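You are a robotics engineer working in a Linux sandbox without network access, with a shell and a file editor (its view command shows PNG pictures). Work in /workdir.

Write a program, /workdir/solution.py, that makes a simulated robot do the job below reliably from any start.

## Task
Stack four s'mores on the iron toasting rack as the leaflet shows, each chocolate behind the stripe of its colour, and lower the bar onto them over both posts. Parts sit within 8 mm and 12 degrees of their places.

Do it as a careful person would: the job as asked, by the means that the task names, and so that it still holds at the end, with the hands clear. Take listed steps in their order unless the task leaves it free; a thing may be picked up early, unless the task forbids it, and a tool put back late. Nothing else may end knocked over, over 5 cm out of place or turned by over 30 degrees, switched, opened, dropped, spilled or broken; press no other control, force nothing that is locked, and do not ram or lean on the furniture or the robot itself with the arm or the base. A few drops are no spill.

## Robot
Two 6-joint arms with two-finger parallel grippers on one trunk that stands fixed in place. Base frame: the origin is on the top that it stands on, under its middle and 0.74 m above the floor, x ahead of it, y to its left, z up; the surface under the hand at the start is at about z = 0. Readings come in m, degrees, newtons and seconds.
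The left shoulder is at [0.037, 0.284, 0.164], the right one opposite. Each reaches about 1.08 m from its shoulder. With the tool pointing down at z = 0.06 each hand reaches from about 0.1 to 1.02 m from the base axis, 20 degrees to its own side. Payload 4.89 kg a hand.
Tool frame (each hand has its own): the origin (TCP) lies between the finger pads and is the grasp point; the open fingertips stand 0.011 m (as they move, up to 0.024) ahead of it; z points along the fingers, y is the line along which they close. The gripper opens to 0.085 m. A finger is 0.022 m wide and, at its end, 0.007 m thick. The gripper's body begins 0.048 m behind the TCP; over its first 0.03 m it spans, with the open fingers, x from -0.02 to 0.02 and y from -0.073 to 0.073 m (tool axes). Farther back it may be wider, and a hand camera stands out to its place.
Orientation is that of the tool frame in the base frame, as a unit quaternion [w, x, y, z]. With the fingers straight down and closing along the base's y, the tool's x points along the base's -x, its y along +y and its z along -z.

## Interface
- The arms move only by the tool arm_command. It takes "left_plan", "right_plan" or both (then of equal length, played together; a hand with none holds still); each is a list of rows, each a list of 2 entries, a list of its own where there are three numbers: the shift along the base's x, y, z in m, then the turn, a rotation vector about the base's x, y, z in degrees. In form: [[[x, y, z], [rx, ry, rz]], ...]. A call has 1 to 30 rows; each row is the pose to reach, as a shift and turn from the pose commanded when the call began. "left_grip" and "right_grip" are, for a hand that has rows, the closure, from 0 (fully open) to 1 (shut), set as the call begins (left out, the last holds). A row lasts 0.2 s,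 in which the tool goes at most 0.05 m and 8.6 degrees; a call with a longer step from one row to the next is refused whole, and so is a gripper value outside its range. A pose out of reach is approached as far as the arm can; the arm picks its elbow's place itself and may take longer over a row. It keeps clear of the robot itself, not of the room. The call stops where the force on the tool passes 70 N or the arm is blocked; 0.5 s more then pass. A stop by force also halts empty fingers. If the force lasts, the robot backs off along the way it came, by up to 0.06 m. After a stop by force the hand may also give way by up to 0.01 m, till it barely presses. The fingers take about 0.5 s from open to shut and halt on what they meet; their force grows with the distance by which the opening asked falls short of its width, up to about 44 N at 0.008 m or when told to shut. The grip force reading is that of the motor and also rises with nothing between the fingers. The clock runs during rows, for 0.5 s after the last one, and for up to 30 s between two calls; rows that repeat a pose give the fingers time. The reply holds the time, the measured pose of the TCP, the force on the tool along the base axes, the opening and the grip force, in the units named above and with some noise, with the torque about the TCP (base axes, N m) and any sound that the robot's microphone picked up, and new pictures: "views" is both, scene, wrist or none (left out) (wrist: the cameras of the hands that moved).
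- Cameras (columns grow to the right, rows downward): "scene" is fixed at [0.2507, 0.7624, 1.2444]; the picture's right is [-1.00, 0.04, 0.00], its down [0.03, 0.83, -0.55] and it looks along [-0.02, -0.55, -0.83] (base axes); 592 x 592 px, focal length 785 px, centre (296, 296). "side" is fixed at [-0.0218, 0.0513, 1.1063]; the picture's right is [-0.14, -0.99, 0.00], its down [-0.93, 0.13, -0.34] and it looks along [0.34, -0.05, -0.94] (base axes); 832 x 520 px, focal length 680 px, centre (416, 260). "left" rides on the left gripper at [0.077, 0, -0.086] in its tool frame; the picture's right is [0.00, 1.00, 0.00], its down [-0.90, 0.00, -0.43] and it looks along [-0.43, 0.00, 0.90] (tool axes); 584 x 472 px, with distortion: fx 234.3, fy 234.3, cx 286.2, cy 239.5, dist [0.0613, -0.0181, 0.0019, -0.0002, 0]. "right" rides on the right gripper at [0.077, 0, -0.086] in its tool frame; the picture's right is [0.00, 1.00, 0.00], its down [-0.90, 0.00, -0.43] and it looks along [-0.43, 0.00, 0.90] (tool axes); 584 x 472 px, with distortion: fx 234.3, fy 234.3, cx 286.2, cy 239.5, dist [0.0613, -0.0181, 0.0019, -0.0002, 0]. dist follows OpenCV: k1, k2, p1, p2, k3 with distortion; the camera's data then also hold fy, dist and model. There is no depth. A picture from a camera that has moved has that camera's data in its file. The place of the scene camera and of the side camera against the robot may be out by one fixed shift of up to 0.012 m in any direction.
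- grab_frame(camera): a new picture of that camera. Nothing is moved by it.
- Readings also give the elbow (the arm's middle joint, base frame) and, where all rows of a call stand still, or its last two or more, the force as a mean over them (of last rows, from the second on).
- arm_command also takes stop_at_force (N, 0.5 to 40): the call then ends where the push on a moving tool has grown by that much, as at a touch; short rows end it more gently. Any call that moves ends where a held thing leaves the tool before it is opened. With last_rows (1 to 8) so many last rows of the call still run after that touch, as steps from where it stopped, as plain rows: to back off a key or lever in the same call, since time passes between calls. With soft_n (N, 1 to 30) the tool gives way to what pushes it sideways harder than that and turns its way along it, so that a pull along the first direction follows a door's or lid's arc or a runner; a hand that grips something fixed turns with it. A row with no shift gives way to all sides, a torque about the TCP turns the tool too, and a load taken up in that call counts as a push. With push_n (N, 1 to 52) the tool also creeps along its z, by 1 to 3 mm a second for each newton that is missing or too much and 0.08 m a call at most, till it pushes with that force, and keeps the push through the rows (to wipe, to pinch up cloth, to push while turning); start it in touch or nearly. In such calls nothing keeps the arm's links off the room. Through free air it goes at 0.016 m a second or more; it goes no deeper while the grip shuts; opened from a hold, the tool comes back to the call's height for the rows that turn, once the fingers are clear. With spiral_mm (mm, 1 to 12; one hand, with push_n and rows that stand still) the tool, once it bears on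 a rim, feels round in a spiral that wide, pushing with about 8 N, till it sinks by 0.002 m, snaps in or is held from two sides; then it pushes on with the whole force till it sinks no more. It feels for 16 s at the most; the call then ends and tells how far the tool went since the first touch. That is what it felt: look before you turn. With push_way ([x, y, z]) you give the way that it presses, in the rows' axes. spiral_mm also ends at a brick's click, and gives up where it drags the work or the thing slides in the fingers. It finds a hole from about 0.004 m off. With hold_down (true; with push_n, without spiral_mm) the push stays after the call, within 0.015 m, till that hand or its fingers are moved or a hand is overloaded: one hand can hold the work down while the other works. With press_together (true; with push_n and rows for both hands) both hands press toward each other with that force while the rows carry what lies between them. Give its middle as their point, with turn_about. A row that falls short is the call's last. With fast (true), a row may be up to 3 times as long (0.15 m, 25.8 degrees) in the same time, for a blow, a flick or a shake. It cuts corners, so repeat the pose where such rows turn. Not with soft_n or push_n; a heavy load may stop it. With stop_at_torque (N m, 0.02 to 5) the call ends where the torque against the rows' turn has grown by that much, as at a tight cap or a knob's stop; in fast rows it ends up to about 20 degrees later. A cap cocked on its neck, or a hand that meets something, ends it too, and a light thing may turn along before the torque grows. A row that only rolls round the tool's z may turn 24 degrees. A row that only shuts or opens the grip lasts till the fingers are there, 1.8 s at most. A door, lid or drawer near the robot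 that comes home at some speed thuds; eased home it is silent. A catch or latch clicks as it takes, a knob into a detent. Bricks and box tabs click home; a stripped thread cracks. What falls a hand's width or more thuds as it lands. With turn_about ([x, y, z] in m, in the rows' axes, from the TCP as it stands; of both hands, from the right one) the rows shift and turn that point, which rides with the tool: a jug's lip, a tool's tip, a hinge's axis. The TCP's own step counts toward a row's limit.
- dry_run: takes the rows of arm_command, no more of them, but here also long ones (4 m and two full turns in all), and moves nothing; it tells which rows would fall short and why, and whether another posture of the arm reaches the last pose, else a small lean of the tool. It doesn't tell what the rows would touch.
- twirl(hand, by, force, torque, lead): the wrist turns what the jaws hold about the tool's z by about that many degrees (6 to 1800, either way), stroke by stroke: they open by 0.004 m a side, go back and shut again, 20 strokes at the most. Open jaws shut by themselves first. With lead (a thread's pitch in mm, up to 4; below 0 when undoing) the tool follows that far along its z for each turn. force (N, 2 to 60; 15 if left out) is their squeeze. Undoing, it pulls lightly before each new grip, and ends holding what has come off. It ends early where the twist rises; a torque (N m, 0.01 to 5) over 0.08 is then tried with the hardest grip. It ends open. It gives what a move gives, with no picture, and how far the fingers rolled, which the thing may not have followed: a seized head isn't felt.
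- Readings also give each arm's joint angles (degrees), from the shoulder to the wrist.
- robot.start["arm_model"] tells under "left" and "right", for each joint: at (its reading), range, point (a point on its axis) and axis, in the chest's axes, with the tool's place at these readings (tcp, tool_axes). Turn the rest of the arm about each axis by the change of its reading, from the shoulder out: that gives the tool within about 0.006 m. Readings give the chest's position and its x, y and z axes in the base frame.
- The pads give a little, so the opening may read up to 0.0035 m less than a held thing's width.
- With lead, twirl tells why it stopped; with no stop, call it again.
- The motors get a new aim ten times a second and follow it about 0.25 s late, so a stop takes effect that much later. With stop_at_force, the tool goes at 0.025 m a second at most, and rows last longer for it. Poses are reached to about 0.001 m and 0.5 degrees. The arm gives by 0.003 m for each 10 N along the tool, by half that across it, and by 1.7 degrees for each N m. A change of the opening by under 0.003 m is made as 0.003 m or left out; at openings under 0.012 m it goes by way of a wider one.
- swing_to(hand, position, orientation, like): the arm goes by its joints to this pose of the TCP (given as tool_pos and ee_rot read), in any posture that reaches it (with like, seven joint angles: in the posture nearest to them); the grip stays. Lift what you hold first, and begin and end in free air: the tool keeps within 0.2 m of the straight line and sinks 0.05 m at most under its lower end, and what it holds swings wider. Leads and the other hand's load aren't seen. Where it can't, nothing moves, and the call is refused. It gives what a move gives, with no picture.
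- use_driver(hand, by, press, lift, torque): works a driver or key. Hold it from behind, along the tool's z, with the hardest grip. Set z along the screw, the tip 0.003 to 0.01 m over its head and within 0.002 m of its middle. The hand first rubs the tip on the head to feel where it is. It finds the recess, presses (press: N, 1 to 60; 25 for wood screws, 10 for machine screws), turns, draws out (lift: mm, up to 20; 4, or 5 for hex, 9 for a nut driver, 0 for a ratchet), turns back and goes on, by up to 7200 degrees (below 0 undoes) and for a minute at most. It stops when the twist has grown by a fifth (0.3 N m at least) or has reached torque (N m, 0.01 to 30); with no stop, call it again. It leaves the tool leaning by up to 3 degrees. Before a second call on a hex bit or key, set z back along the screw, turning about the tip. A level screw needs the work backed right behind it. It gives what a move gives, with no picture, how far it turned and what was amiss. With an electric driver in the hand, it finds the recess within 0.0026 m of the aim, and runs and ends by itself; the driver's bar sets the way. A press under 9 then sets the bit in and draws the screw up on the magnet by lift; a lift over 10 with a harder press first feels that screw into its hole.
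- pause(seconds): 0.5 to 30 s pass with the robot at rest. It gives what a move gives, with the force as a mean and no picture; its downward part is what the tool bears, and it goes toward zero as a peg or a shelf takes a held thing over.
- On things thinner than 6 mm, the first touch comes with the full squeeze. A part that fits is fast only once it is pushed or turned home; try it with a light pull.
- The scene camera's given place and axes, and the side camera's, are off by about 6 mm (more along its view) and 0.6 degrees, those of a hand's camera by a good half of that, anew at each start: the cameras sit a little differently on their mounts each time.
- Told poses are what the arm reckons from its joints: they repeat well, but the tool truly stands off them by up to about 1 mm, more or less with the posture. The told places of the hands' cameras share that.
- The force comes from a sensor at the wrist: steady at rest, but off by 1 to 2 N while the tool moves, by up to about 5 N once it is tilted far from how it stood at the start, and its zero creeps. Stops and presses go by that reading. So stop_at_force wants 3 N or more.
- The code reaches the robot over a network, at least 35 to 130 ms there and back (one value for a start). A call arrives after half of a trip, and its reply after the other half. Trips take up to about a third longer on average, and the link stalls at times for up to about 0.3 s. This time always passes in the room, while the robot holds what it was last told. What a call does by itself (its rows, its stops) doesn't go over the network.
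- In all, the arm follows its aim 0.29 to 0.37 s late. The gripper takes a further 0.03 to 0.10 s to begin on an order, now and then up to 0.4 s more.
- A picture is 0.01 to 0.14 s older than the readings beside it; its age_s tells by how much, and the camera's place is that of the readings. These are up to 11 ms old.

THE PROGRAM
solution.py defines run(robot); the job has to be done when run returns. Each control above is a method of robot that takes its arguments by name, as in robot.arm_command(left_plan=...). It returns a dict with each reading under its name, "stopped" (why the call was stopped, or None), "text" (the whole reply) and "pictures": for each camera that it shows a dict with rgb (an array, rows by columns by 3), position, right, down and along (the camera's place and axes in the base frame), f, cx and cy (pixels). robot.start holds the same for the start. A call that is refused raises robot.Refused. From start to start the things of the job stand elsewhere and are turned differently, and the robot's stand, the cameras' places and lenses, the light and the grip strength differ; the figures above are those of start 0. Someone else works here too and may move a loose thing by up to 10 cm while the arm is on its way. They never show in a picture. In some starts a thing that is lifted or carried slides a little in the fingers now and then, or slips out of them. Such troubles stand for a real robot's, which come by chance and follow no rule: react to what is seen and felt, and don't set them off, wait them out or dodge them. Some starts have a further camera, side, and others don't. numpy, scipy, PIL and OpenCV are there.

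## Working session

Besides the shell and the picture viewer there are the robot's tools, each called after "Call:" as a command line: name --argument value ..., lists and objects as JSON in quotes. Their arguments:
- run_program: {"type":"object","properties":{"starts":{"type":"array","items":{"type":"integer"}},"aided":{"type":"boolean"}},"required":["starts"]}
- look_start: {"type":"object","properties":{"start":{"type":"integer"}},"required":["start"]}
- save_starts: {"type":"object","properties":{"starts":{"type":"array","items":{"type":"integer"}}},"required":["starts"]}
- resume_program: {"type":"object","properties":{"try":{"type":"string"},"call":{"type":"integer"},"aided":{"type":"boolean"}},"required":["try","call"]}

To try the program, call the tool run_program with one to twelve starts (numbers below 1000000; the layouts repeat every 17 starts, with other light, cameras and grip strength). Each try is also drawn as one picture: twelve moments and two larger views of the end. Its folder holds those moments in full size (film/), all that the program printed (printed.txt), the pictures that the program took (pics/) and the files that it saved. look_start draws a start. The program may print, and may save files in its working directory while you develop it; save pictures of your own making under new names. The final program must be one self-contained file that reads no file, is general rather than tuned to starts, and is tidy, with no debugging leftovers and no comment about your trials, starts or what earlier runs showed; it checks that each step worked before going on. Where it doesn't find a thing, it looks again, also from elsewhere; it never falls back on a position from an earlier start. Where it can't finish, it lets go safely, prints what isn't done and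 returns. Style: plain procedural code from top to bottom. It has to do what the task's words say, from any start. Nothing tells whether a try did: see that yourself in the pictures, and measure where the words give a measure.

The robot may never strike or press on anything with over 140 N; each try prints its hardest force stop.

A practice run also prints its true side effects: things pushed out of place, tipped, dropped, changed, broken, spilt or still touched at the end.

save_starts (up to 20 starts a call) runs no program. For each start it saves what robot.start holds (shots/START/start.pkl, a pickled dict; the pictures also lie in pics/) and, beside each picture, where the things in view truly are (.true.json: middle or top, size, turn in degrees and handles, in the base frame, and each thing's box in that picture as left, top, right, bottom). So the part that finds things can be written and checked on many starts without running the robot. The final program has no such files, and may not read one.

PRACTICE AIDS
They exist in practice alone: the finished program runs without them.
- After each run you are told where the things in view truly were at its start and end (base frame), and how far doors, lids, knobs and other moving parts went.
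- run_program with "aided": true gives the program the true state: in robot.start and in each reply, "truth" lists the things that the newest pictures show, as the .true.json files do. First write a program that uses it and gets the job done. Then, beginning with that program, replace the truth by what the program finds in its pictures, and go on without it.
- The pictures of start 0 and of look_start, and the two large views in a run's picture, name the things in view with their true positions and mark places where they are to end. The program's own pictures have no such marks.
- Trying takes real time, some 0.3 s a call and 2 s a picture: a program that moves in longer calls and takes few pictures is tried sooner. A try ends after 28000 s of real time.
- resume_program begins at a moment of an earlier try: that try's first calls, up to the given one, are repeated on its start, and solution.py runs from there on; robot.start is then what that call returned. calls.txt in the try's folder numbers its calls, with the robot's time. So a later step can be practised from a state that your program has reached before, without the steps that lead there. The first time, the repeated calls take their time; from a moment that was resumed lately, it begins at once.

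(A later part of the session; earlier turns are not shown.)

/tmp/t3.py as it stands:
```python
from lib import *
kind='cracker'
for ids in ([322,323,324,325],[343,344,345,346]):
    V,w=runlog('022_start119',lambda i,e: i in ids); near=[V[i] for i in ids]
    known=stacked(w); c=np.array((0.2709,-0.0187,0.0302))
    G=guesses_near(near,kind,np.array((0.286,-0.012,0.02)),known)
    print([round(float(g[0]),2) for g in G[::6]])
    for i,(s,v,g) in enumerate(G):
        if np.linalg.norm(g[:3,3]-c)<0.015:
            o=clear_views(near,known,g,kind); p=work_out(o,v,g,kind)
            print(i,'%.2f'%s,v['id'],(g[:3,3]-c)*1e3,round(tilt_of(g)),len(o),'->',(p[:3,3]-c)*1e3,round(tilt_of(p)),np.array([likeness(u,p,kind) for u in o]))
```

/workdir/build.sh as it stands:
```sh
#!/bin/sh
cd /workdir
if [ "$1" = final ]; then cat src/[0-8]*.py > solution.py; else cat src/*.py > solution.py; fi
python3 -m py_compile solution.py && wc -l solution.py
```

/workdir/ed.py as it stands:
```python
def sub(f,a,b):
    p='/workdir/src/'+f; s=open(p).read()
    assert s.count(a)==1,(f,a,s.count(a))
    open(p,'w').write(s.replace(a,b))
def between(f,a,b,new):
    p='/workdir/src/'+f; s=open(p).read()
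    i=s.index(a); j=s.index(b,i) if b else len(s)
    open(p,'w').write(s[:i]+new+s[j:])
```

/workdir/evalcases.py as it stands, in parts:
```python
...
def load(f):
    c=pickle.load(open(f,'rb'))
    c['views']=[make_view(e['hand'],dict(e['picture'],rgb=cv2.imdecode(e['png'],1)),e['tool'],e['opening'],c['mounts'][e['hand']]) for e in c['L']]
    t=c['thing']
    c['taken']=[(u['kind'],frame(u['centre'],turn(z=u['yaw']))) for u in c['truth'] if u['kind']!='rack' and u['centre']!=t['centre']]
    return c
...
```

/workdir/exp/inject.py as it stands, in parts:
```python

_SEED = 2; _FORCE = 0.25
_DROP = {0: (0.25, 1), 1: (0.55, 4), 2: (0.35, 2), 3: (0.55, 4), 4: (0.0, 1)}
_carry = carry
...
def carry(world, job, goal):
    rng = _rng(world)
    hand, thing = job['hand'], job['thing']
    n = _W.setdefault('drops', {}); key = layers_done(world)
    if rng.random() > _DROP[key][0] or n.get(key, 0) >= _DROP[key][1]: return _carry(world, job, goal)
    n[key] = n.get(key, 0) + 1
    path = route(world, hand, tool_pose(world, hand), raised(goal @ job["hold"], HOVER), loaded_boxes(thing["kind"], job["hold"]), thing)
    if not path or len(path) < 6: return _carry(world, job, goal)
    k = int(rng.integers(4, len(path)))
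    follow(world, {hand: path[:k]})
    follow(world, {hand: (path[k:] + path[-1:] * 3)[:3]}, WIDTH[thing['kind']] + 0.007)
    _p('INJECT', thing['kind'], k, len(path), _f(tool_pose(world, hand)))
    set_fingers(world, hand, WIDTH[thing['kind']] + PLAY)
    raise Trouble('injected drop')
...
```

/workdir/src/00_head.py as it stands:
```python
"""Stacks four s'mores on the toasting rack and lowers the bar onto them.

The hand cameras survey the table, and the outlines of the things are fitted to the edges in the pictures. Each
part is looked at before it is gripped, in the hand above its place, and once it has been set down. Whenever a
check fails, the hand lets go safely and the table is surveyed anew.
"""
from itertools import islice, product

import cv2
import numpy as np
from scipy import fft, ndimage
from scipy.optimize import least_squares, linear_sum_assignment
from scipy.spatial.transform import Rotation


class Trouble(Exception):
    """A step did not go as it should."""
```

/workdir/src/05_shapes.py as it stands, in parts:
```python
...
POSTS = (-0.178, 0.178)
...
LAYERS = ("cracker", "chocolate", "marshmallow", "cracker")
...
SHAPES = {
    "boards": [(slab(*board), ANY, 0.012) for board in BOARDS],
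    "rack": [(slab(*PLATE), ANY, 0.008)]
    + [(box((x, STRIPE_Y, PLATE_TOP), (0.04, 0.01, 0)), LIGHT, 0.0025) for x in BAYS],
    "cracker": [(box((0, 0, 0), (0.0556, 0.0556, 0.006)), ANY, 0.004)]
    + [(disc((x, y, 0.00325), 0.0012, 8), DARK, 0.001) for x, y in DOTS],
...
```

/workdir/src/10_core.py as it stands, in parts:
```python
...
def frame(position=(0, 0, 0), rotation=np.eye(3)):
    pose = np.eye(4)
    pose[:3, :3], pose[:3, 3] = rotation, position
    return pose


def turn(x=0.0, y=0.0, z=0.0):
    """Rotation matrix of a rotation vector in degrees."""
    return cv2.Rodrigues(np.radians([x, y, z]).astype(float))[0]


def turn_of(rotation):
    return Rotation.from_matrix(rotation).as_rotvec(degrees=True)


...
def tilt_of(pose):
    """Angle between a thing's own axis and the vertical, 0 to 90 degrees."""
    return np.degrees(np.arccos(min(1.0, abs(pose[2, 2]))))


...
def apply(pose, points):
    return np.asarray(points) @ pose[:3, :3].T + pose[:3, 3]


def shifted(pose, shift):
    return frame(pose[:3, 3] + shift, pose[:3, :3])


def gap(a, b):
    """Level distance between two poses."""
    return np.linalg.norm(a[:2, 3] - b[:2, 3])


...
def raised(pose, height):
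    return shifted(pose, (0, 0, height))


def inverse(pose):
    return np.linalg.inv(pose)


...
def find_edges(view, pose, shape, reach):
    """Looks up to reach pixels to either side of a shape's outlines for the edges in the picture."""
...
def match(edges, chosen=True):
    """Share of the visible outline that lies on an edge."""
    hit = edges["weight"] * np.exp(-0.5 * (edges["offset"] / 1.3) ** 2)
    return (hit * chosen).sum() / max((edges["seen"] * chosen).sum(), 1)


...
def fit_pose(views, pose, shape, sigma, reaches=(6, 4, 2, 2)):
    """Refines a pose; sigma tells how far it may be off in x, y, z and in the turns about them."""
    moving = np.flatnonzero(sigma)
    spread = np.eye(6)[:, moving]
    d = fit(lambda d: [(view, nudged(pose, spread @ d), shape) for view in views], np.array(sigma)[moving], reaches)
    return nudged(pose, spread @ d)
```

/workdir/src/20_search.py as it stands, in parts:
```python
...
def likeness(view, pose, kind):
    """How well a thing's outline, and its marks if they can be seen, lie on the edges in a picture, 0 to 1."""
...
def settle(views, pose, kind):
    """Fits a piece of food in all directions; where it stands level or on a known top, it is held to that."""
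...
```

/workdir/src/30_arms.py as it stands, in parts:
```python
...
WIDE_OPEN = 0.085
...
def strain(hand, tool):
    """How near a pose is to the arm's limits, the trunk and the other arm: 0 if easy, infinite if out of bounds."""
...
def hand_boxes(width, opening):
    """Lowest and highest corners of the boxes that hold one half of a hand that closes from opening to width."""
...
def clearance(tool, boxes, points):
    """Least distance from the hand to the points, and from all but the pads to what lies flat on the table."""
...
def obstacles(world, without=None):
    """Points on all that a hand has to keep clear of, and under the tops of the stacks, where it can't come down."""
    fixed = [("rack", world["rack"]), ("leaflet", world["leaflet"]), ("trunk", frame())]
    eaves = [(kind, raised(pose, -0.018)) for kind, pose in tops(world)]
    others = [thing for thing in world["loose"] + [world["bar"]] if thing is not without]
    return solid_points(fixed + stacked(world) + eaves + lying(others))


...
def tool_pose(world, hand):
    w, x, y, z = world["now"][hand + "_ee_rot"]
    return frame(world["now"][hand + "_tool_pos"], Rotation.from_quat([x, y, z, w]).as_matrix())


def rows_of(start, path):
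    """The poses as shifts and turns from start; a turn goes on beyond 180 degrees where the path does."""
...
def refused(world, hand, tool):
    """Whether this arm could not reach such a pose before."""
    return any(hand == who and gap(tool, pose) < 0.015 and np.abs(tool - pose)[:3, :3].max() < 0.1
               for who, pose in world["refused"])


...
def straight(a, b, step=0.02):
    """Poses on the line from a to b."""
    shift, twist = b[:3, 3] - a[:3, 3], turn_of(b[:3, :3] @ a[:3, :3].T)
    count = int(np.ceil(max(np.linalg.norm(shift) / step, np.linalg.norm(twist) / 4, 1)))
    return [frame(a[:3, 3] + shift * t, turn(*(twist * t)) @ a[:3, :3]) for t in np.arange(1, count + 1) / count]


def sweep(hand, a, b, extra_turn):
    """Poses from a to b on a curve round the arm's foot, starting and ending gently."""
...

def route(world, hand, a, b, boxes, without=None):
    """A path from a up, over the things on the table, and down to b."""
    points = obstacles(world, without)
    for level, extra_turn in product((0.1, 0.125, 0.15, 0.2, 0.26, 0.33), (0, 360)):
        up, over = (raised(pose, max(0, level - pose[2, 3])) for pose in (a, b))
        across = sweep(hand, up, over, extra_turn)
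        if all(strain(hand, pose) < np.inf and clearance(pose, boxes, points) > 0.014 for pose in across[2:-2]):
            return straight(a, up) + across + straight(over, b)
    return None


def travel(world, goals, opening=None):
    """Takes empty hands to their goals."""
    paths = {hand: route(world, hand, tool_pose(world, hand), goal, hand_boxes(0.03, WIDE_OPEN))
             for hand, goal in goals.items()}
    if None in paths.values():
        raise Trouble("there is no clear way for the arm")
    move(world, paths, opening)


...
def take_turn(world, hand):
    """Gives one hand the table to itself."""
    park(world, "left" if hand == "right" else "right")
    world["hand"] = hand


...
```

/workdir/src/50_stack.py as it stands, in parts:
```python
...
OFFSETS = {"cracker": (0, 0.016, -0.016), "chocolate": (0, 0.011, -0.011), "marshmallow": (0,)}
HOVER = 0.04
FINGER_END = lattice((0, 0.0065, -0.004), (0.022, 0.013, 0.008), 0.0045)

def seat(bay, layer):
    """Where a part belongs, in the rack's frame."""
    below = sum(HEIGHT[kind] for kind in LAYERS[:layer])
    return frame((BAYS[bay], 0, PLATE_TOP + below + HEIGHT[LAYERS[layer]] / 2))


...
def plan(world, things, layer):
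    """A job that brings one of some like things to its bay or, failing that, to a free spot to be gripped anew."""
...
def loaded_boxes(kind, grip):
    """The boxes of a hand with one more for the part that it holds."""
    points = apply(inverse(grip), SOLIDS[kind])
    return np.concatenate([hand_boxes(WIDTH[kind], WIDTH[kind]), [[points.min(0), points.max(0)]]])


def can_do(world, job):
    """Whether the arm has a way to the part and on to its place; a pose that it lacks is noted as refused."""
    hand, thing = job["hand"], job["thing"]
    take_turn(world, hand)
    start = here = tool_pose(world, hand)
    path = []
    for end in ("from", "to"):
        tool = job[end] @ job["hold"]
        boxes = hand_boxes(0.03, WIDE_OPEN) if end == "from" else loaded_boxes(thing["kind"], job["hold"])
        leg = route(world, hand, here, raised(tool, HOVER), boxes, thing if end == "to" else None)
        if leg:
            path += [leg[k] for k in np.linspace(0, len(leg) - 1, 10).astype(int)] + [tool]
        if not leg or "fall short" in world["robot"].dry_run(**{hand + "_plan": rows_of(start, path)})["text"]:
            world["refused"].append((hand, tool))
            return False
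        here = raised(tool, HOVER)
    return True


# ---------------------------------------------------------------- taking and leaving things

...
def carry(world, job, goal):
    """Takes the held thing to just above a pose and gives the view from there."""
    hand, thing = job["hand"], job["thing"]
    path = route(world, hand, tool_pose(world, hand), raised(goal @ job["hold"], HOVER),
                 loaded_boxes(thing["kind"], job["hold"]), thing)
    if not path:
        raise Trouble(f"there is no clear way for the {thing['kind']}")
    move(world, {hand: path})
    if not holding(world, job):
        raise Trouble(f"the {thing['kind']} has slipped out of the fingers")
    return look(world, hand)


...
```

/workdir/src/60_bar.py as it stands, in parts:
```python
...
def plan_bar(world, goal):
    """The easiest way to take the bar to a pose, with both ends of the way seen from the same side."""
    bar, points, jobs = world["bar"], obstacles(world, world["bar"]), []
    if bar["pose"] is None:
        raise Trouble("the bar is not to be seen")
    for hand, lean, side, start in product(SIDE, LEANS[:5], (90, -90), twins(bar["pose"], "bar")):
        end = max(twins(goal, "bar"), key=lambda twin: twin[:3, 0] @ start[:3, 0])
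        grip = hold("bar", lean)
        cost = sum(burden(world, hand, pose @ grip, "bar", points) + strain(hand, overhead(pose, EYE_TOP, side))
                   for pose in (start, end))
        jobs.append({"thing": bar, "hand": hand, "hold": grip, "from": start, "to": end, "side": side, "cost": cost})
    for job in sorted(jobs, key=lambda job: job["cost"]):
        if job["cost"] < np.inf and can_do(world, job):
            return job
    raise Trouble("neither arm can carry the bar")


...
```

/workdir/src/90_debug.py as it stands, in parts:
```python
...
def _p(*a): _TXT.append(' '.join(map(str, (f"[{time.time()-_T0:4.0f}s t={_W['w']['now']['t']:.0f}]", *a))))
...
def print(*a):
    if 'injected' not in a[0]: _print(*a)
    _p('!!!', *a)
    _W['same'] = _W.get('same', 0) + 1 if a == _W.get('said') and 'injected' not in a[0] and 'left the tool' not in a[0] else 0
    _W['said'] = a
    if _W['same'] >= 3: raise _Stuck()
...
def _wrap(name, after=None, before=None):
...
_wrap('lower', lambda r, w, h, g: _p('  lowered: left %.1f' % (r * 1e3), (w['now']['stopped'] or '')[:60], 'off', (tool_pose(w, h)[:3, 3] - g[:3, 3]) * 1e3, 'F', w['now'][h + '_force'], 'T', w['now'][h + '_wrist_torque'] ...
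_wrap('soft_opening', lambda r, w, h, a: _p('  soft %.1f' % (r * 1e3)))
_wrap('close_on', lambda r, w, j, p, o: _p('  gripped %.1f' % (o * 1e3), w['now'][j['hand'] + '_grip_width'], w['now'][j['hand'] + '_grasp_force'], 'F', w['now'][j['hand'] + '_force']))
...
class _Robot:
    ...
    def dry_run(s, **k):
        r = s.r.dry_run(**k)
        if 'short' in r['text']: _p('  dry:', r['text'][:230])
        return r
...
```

```bash
cd /workdir && cat > /tmp/a.py <<'EOF'
from ed import *
between('20_search.py','''    pose = max(on_ray''','def credible','''    pose = max(on_ray, key=lambda trial: sum(match(find_edges(other, trial, shape, 3)) for other in views))
    pose = fit_pose(views, pose, shape, (0.005, 0.005, 0.005, 0, 0, 8), (5, 3))
    starts = [pose] + [guess] * int(tilt_of(guess) > 1)
    starts += [frame(pose[:3, 3], turn(z=yaw) @ turn(y=90)) for yaw in (0, 45, 90, 135) if kind == "marshmallow"]
    tried = [fit_pose(views, start, shape, (0.004, 0.004, 0.004, 20, 20, 20), (4, 3)) for start in starts]
    return settle(views, max(tried, key=lambda trial: sum(likeness(other, trial, kind) for other in views)), kind)


''')
EOF
python3 - < /tmp/a.py; python3 - < /tmp/t3.py
```

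```text
[0.93, 0.81, 0.79, 0.78, 0.77, 0.75, 0.73, 0.72, 0.72, 0.71]
7 0.81 323 [ 0.1  -0.17  1.71] 60 4 -> [-0.19 -0.14  0.16] 56 [0.8  0.86 0.92 0.85]
12 0.79 323 [ 2.6  -0.96 -3.77] 40 4 -> [-0.42  4.16  4.38] 42 [0.32 0.62 0.34 0.27]
26 0.76 323 [  5.1   -6.82 -10.79] 60 4 -> [ 1.07 -4.55 -3.06] 66 [0.7  0.61 0.84 0.81]
30 0.75 323 [ 4.67 -2.56 -7.85] 40 4 -> [ 4.2  -3.28 -7.74] 42 [0.29 0.62 0.21 0.43]
51 0.71 323 [  5.1  -3.3 -10.2] 20 4 -> [  5.52  -3.73 -10.93] 23 [0.33 0.56 0.2  0.25]
[0.94, 0.83, 0.78, 0.76, 0.74, 0.72, 0.72, 0.7, 0.68, 0.68]
5 0.83 344 [0.1  0.45 0.63] 60 3 -> [ 0.    0.04 -0.09] 55 [0.87 0.9  0.87]
12 0.78 344 [  5.1   -6.82 -10.79] 60 3 -> [ 1.68 -4.35 -3.62] 66 [0.66 0.84 0.73]
15 0.76 344 [ 2.6  -0.96 -3.77] 40 3 -> [-0.75  4.3   4.29] 42 [0.68 0.36 0.25]
51 0.68 344 [ 4.67 -2.56 -7.85] 40 3 -> [ 5.02 -3.05 -8.26] 41 [0.63 0.24 0.39]
53 0.68 344 [ 6.31 -3.26 -9.9 ] 20 3 -> [ 4.93 -2.48 -9.27] 20 [0.58 0.24 0.31]
```

```bash
cd /workdir && cat > /tmp/a.py <<'EOF'
from ed import *
sub('30_arms.py','''    count = int(np.ceil(max(np.linalg.norm(shift) / step, np.linalg.norm(twist) / 4, 1)))''','''    count = int(np.ceil(max(np.linalg.norm(shift) / step, np.linalg.norm(twist) / max(4, 180 * step), 1)))''')
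between('30_arms.py','def route','def travel','''def route(world, hand, a, b, boxes, without=None, bend=lambda pose: pose):
    """A path from a up, over the things on the table, and down to b."""
    points = obstacles(world, without)
    for level, extra_turn in product((0.1, 0.125, 0.15, 0.2, 0.26, 0.33), (0, 360)):
        up, over = (raised(pose, max(0, level - pose[2, 3])) for pose in (a, b))
        corners = [up] + [bend(pose) for pose in sweep(hand, up, over, extra_turn)]
        across = [pose for pair in zip(corners, corners[1:]) for pose in straight(*pair, 0.044)]
        if all(strain(hand, pose) < np.inf and clearance(pose, boxes, points) > 0.014 for pose in across[2:-2]):
            return straight(a, up) + across + straight(over, b)
    return None


''')
between('50_stack.py','def can_do','# ---------------------------------------------------------------- taking','''def in_lane(rack, side, grip, tool):
    """A pose of the tool, shifted so that the part it holds passes the rack on one side."""
    x, y, _ = apply(inverse(rack) @ tool @ inverse(grip), (0, 0, 0))
    return shifted(tool, side * rack[:3, 1] * max(0, LANE - side * y) * np.clip((0.28 - abs(x)) / 0.07, 0, 1))


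def delivery(world, job, start, goal):
    """A path that takes the held thing to just above a goal, by a lane beside the stacks once they are tall."""
    hand, thing, rack, end = job["hand"], job["thing"], world["rack"], goal @ job["hold"]
    boxes, points = loaded_boxes(thing["kind"], job["hold"]), obstacles(world, thing)
    near_side = 1 if (start - rack)[:3, 3] @ rack[:3, 1] > 0 else -1
    for side in (near_side, -near_side) if job["bay"] is not None and len(world["stacks"][job["bay"]]) > 1 else ():
        hover = raised(end, LOW_HOVER)
        entry = shifted(hover, side * LANE * rack[:3, 1])
        way_in = [entry] + straight(entry, hover)
        if all(strain(hand, pose) < 3 and clearance(pose, boxes, points) > 0.005 for pose in way_in):
            path = route(world, hand, start, entry, boxes, thing, partial(in_lane, rack, side, job["hold"]))
            if path:
                return path + way_in
    return route(world, hand, start, raised(end, HOVER), boxes, thing)


def can_do(world, job):
    """Whether the arm has a way to the part and on to its place; a pose that it lacks is noted as refused."""
    hand, first, last = job["hand"], job["from"] @ job["hold"], job["to"] @ job["hold"]
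    take_turn(world, hand)
    start, path = tool_pose(world, hand), []
    for tool, leg in ((first, route(world, hand, start, raised(first, HOVER), hand_boxes(0.03, WIDE_OPEN))),
                      (last, delivery(world, job, first, job["to"]))):
        if leg:
            path += [leg[k] for k in np.linspace(0, len(leg) - 1, 12).astype(int)] + [tool]
        if not leg or "fall short" in world["robot"].dry_run(**{hand + "_plan": rows_of(start, path)})["text"]:
            world["refused"].append((hand, tool))
            return False
    return True


''')
sub('50_stack.py','''    path = route(world, hand, tool_pose(world, hand), raised(goal @ job["hold"], HOVER),
                 loaded_boxes(thing["kind"], job["hold"]), thing)
    if not path:''','''    path = delivery(world, job, tool_pose(world, hand), goal)
    if not path:''')
sub('50_stack.py','HOVER = 0.04\n','HOVER, LOW_HOVER, LANE = 0.04, 0.014, 0.08\n')
sub('00_head.py','from itertools','from functools import partial\nfrom itertools')
sub('60_bar.py','''jobs.append({"thing": bar, "hand": hand, "hold": grip, "from": start, "to": end, "side": side, "cost": cost})''','''jobs.append({"thing": bar, "hand": hand, "hold": grip, "from": start, "to": end, "bay": None, "side": side,
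                     "cost": cost})''')
sub('90_debug.py','''_wrap('soft_opening\'''','''_wrap('carry', None, lambda w, j, g: (lambda p: p and _p('  carry rows', len(p), 'hover %.0f' % ((p[-1] - g @ j['hold'])[2, 3] * 1e3), 'top %.0f' % (max(q[2, 3] for q in p) * 1e3)))(delivery(w, j, tool_pose(w, j['hand']), g)))
_wrap('soft_opening\'''')
s=open('exp/inject.py').read()
s=s.replace('''route(world, hand, tool_pose(world, hand), raised(goal @ job["hold"], HOVER), loaded_boxes(thing["kind"], job["hold"]), thing)''','delivery(world, job, tool_pose(world, hand), goal)')
s=s.replace('_SEED = 2; _FORCE = 0.25','_SEED = 3; _FORCE = 0.0').replace('{0: (0.25, 1), 1: (0.55, 4), 2: (0.35, 2), 3: (0.55, 4), 4: (0.0, 1)}','{0: (0.0, 1), 1: (0.0, 4), 2: (0.3, 2), 3: (0.6, 4), 4: (0.0, 1)}')
s=s.replace('k = int(rng.integers(4, len(path)))','k = int(rng.integers(max(4, len(path) - 18), len(path)))')
open('exp/inject.py','w').write(s)
EOF
python3 - < /tmp/a.py; ./build.sh; cat > /tmp/d.py <<'EOF'
from lib import *
import copy
# offline: which deliveries get a lane, for the end states of earlier runs
im=np.full((900,1500,3),255,np.uint8)
for n,run in enumerate(['023_start140','023_start141','023_start143','023_start145','023_start146','023_start147']):
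    L,w=pickle.load(open(glob.glob(f'runs/{run}/log.pkl')[0],'rb'))
    w['bar']['pose']=w['bar_home']; w['refused']=[]
    o=np.array([(n%3)*500+250,(n//3)*450+430])
    px=lambda p:tuple((o+np.array([-(p[1]-w['rack'][1,3]),-p[0]])*620).astype(int))
    for layer in (2,3):
        kind=LAYERS[layer]
        w2=dict(w,stacks=[s[:layer] for s in w['stacks']])
        cr=[p for k,p in w['spots'] if k=='cracker'][4:]
        w2['loose']=[{'kind':'cracker','pose':p} for p in cr]+([{'kind':'marshmallow','pose':p} for k,p in w['spots'] if k=='marshmallow'] if layer==2 else [])
        out=[]
        for _ in range(4):
            job=plan(w2,[t for t in w2['loose'] if t['kind']==kind],layer)
            if job is None or job['bay'] is None: out.append(None); continue
            p=delivery(w2,job,job['from']@job['hold'],job['to'])
            steps=max(np.linalg.norm((a-b)[:3,3]) for a,b in zip(p,p[1:])); tw=max(np.linalg.norm(turn_of(a[:3,:3]@b[:3,:3].T)) for a,b in zip(p,p[1:]))
            out.append((len(p),round((p[-1]-job['to']@job['hold'])[2,3]*1e3),round(max(q[2,3] for q in p)*1e3),round(steps*1e3),round(tw,1)))
            Q=[px((q@inverse(job['hold']))[:3,3]) for q in p]
            cv2.polylines(im,[np.array(Q)],False,(200,0,0) if layer==2 else (0,0,200),1)
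            for q in Q: cv2.circle(im,q,2,(0,0,0),-1)
            w2['stacks'][job['bay']]=w2['stacks'][job['bay']]+[{'kind':kind,'seat':seat(job['bay'],layer)}]
            w2['loose']=[t for t in w2['loose'] if t is not job['thing']]
        print(run,layer,[tuple(map(float,o_)) if o_ else None for o_ in out])
    for b in range(4): cv2.polylines(im,[cv2.convexHull(np.array([px(q) for q in apply(w['rack']@seat(b,0),SHAPES['cracker'][0][0])]))],True,(0,150,0),1)
cv2.imwrite('v/a.png',im)
EOF
python3 - < /tmp/d.py
```

```text
1776 solution.py
023_start140 2 [(28.0, 14.0, 100.0, 20.0, 6.3), (30.0, 14.0, 100.0, 20.0, 6.1), (29.0, 14.0, 100.0, 20.0, 6.2), (27.0, 14.0, 100.0, 44.0, 6.1)]
023_start140 3 [(27.0, 14.0, 100.0, 20.0, 6.2), (20.0, 14.0, 100.0, 33.0, 1.0), (49.0, 14.0, 125.0, 20.0, 5.6), (31.0, 14.0, 100.0, 22.0, 5.2)]
023_start141 2 [(31.0, 14.0, 100.0, 20.0, 6.0), (25.0, 14.0, 100.0, 20.0, 6.0), (26.0, 14.0, 100.0, 21.0, 5.8), (38.0, 14.0, 125.0, 20.0, 5.6)]
023_start141 3 [(44.0, 14.0, 100.0, 20.0, 6.2), (27.0, 14.0, 100.0, 28.0, 5.2), (59.0, 14.0, 100.0, 20.0, 6.3), (28.0, 40.0, 125.0, 18.0, 5.2)]
023_start143 2 [(31.0, 14.0, 100.0, 17.0, 6.0), (27.0, 14.0, 100.0, 18.0, 5.9), (28.0, 14.0, 100.0, 31.0, 6.2), (34.0, 40.0, 100.0, 19.0, 5.1)]
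023_start143 3 [(45.0, 14.0, 100.0, 16.0, 6.3), (22.0, 40.0, 112.0, 16.0, 5.0), (42.0, 14.0, 100.0, 16.0, 6.3), (25.0, 40.0, 112.0, 32.0, 4.5)]
023_start145 2 [(28.0, 14.0, 100.0, 20.0, 6.0), (29.0, 14.0, 100.0, 22.0, 6.2), (51.0, 14.0, 100.0, 20.0, 5.7), (65.0, 14.0, 100.0, 20.0, 6.0)]
023_start145 3 [(42.0, 14.0, 100.0, 20.0, 6.3), (27.0, 14.0, 100.0, 20.0, 6.3), (31.0, 14.0, 100.0, 21.0, 5.1), (30.0, 40.0, 125.0, 17.0, 4.7)]
023_start146 2 [(32.0, 14.0, 125.0, 24.0, 6.0), (29.0, 14.0, 100.0, 20.0, 6.2), (27.0, 14.0, 100.0, 20.0, 6.0), (27.0, 40.0, 100.0, 17.0, 5.1)]
023_start146 3 [(27.0, 14.0, 100.0, 24.0, 5.9), (30.0, 14.0, 100.0, 20.0, 5.2), (32.0, 14.0, 100.0, 20.0, 5.2), (30.0, 40.0, 150.0, 19.0, 4.6)]
023_start147 2 [(29.0, 14.0, 100.0, 20.0, 6.1), (29.0, 14.0, 100.0, 20.0, 6.3), (29.0, 14.0, 100.0, 20.0, 6.2), (29.0, 14.0, 100.0, 21.0, 6.2)]
023_start147 3 [(28.0, 14.0, 100.0, 20.0, 6.1), (28.0, 14.0, 100.0, 28.0, 6.1), (31.0, 14.0, 100.0, 20.0, 5.0), (26.0, 40.0, 125.0, 18.0, 5.5)]
```

View /workdir/v/a.png

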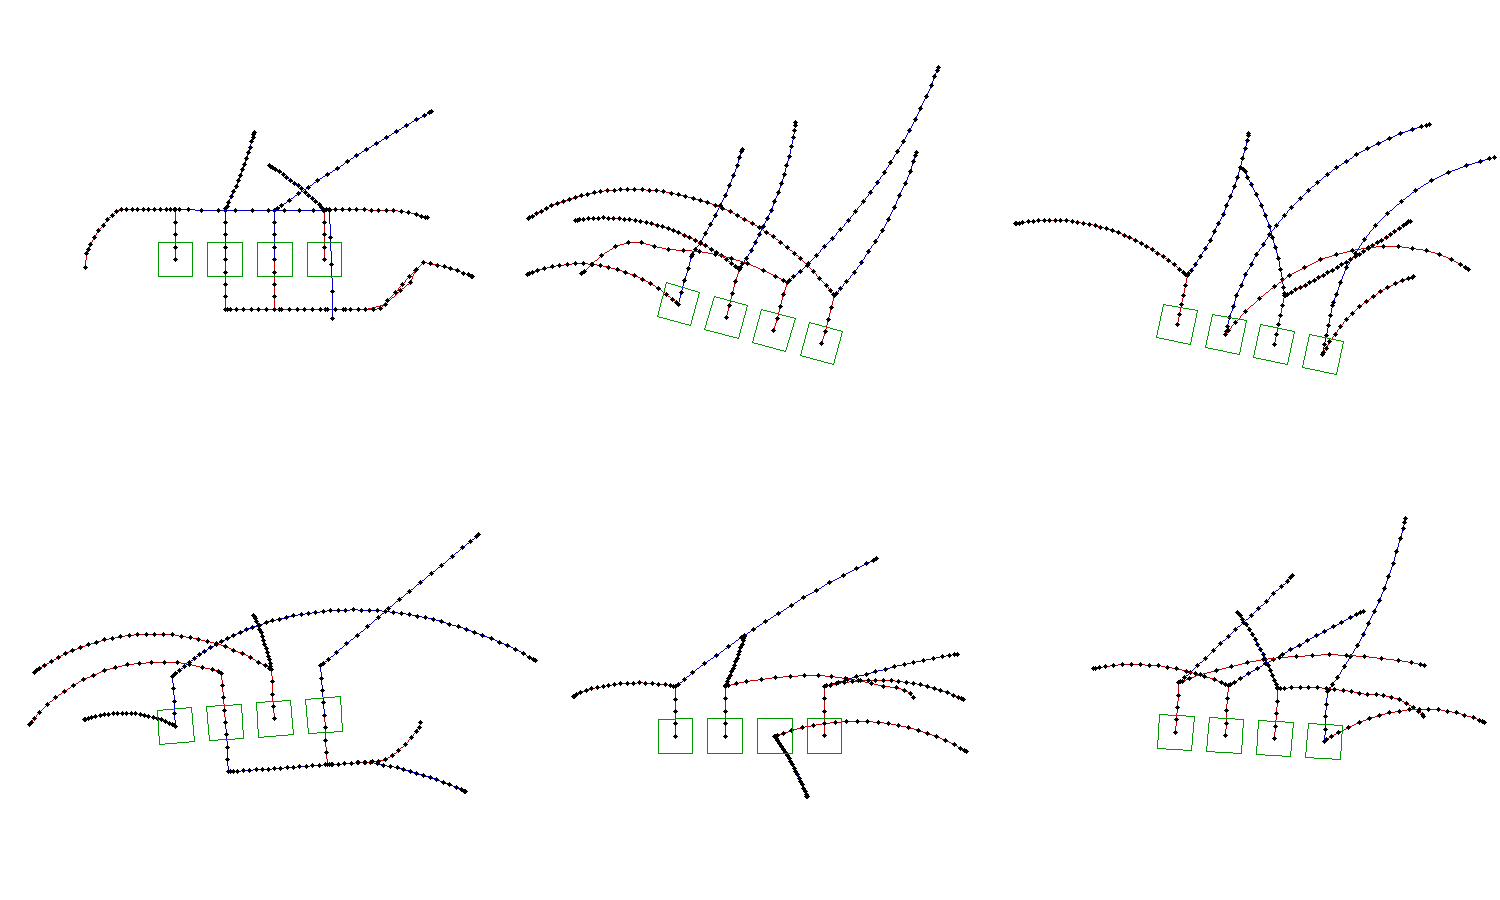

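```bash
cd /workdir && cat > /tmp/a.py <<'EOF'
from ed import *
between('50_stack.py','''    near_side = 1 if''','''        entry = shifted''','''    x, y, _ = apply(inverse(rack) @ start @ inverse(job["hold"]), (0, 0, 0))
    sides = [np.copysign(1, y)] + [-np.copysign(1, y)] * int(abs(x) > POSTS[1])
    tall = job["bay"] is not None and len(world["stacks"][job["bay"]]) > 1
    for side, height in product(sides, (LOW_HOVER, HOVER)) if tall else ():
        hover = raised(end, height)
''')
sub('50_stack.py','strain(hand, pose) < 3 and clearance(pose, boxes, points) > 0.005 for pose in way_in','strain(hand, pose) < 4 and clearance(pose, boxes, points) > 0.005 for pose in way_in')
s=open('/tmp/d.py').read()
s=s.replace("            Q=[px","""            if gap(p[-1],p[-3])<1e-4:
                e=job['to']@job['hold']; B=loaded_boxes(kind,job['hold']); pts=obstacles(w2,job['thing'])
                print('   direct',job['hand'],job['bay'],round(tilt_of(e)),[(round(strain(job['hand'],q),1),round(clearance(q,B,pts)*1e3)) for q in [shifted(raised(e,0.04),s*w['rack'][:3,1]) for s in (-.08,-.04,0,.04,.08)]])
            Q=[px""")
open('/tmp/d.py','w').write(s)
EOF
python3 - < /tmp/a.py; python3 - < /tmp/d.py | sed 's/np.float64//g'
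```

```text
023_start140 2 [(28.0, 14.0, 100.0, 20.0, 6.3), (30.0, 14.0, 100.0, 20.0, 6.1), (29.0, 14.0, 100.0, 20.0, 6.2), (18.0, 40.0, 100.0, 30.0, 6.1)]
023_start140 3 [(27.0, 14.0, 100.0, 20.0, 6.2), (20.0, 14.0, 100.0, 33.0, 1.0), (49.0, 14.0, 125.0, 20.0, 5.6), (31.0, 14.0, 100.0, 22.0, 5.2)]
023_start141 2 [(31.0, 14.0, 100.0, 20.0, 6.0), (25.0, 14.0, 100.0, 20.0, 6.0), (26.0, 14.0, 100.0, 21.0, 5.8), (38.0, 14.0, 125.0, 20.0, 5.6)]
023_start141 3 [(44.0, 14.0, 100.0, 20.0, 6.2), (27.0, 14.0, 100.0, 28.0, 5.2), (59.0, 14.0, 100.0, 20.0, 6.3), (32.0, 40.0, 112.0, 20.0, 5.2)]
023_start143 2 [(31.0, 14.0, 100.0, 17.0, 6.0), (27.0, 14.0, 100.0, 18.0, 5.9), (28.0, 14.0, 100.0, 31.0, 6.2), (40.0, 40.0, 100.0, 18.0, 5.1)]
023_start143 3 [(45.0, 14.0, 100.0, 16.0, 6.3), (28.0, 40.0, 112.0, 16.0, 5.0), (42.0, 14.0, 100.0, 16.0, 6.3), (31.0, 40.0, 112.0, 29.0, 4.5)]
023_start145 2 [(28.0, 14.0, 100.0, 20.0, 6.0), (29.0, 14.0, 100.0, 22.0, 6.2), (51.0, 14.0, 100.0, 20.0, 5.7), (65.0, 14.0, 100.0, 20.0, 6.0)]
023_start145 3 [(42.0, 14.0, 100.0, 20.0, 6.3), (27.0, 14.0, 100.0, 20.0, 6.3), (31.0, 14.0, 100.0, 21.0, 5.1), (34.0, 40.0, 112.0, 20.0, 4.7)]
023_start146 2 [(32.0, 14.0, 125.0, 24.0, 6.0), (29.0, 14.0, 100.0, 20.0, 6.2), (27.0, 14.0, 100.0, 20.0, 6.0), (34.0, 40.0, 125.0, 20.0, 5.1)]
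023_start146 3 [(27.0, 14.0, 100.0, 24.0, 5.9), (30.0, 14.0, 100.0, 20.0, 5.2), (32.0, 14.0, 100.0, 20.0, 5.2), (32.0, 40.0, 112.0, 25.0, 4.6)]
023_start147 2 [(29.0, 14.0, 100.0, 20.0, 6.1), (29.0, 14.0, 100.0, 20.0, 6.3), (29.0, 14.0, 100.0, 20.0, 6.2), (29.0, 14.0, 100.0, 21.0, 6.2)]
023_start147 3 [(28.0, 14.0, 100.0, 20.0, 6.1), (28.0, 14.0, 100.0, 28.0, 6.1), (31.0, 14.0, 100.0, 20.0, 5.0), (30.0, 40.0, 112.0, 20.0, 5.5)]
```

```bash
cd /workdir && cat > /tmp/a.py <<'EOF'
from ed import *
sub('50_stack.py','product(sides, (LOW_HOVER, HOVER)) if tall','product(sides, (0.014, 0.025, HOVER)) if tall')
sub('50_stack.py','HOVER, LOW_HOVER, LANE = 0.04, 0.014, 0.08\n','HOVER, LANE = 0.04, 0.08\n')
s=open('exp/inject.py').read()
s=s.replace('4: (0.0, 1)','4: (0.9, 2)')
open('exp/inject.py','w').write(s)
EOF
python3 - < /tmp/a.py; ./build.sh && cat exp/inject.py >> solution.py
```

```text
1778 solution.py
```

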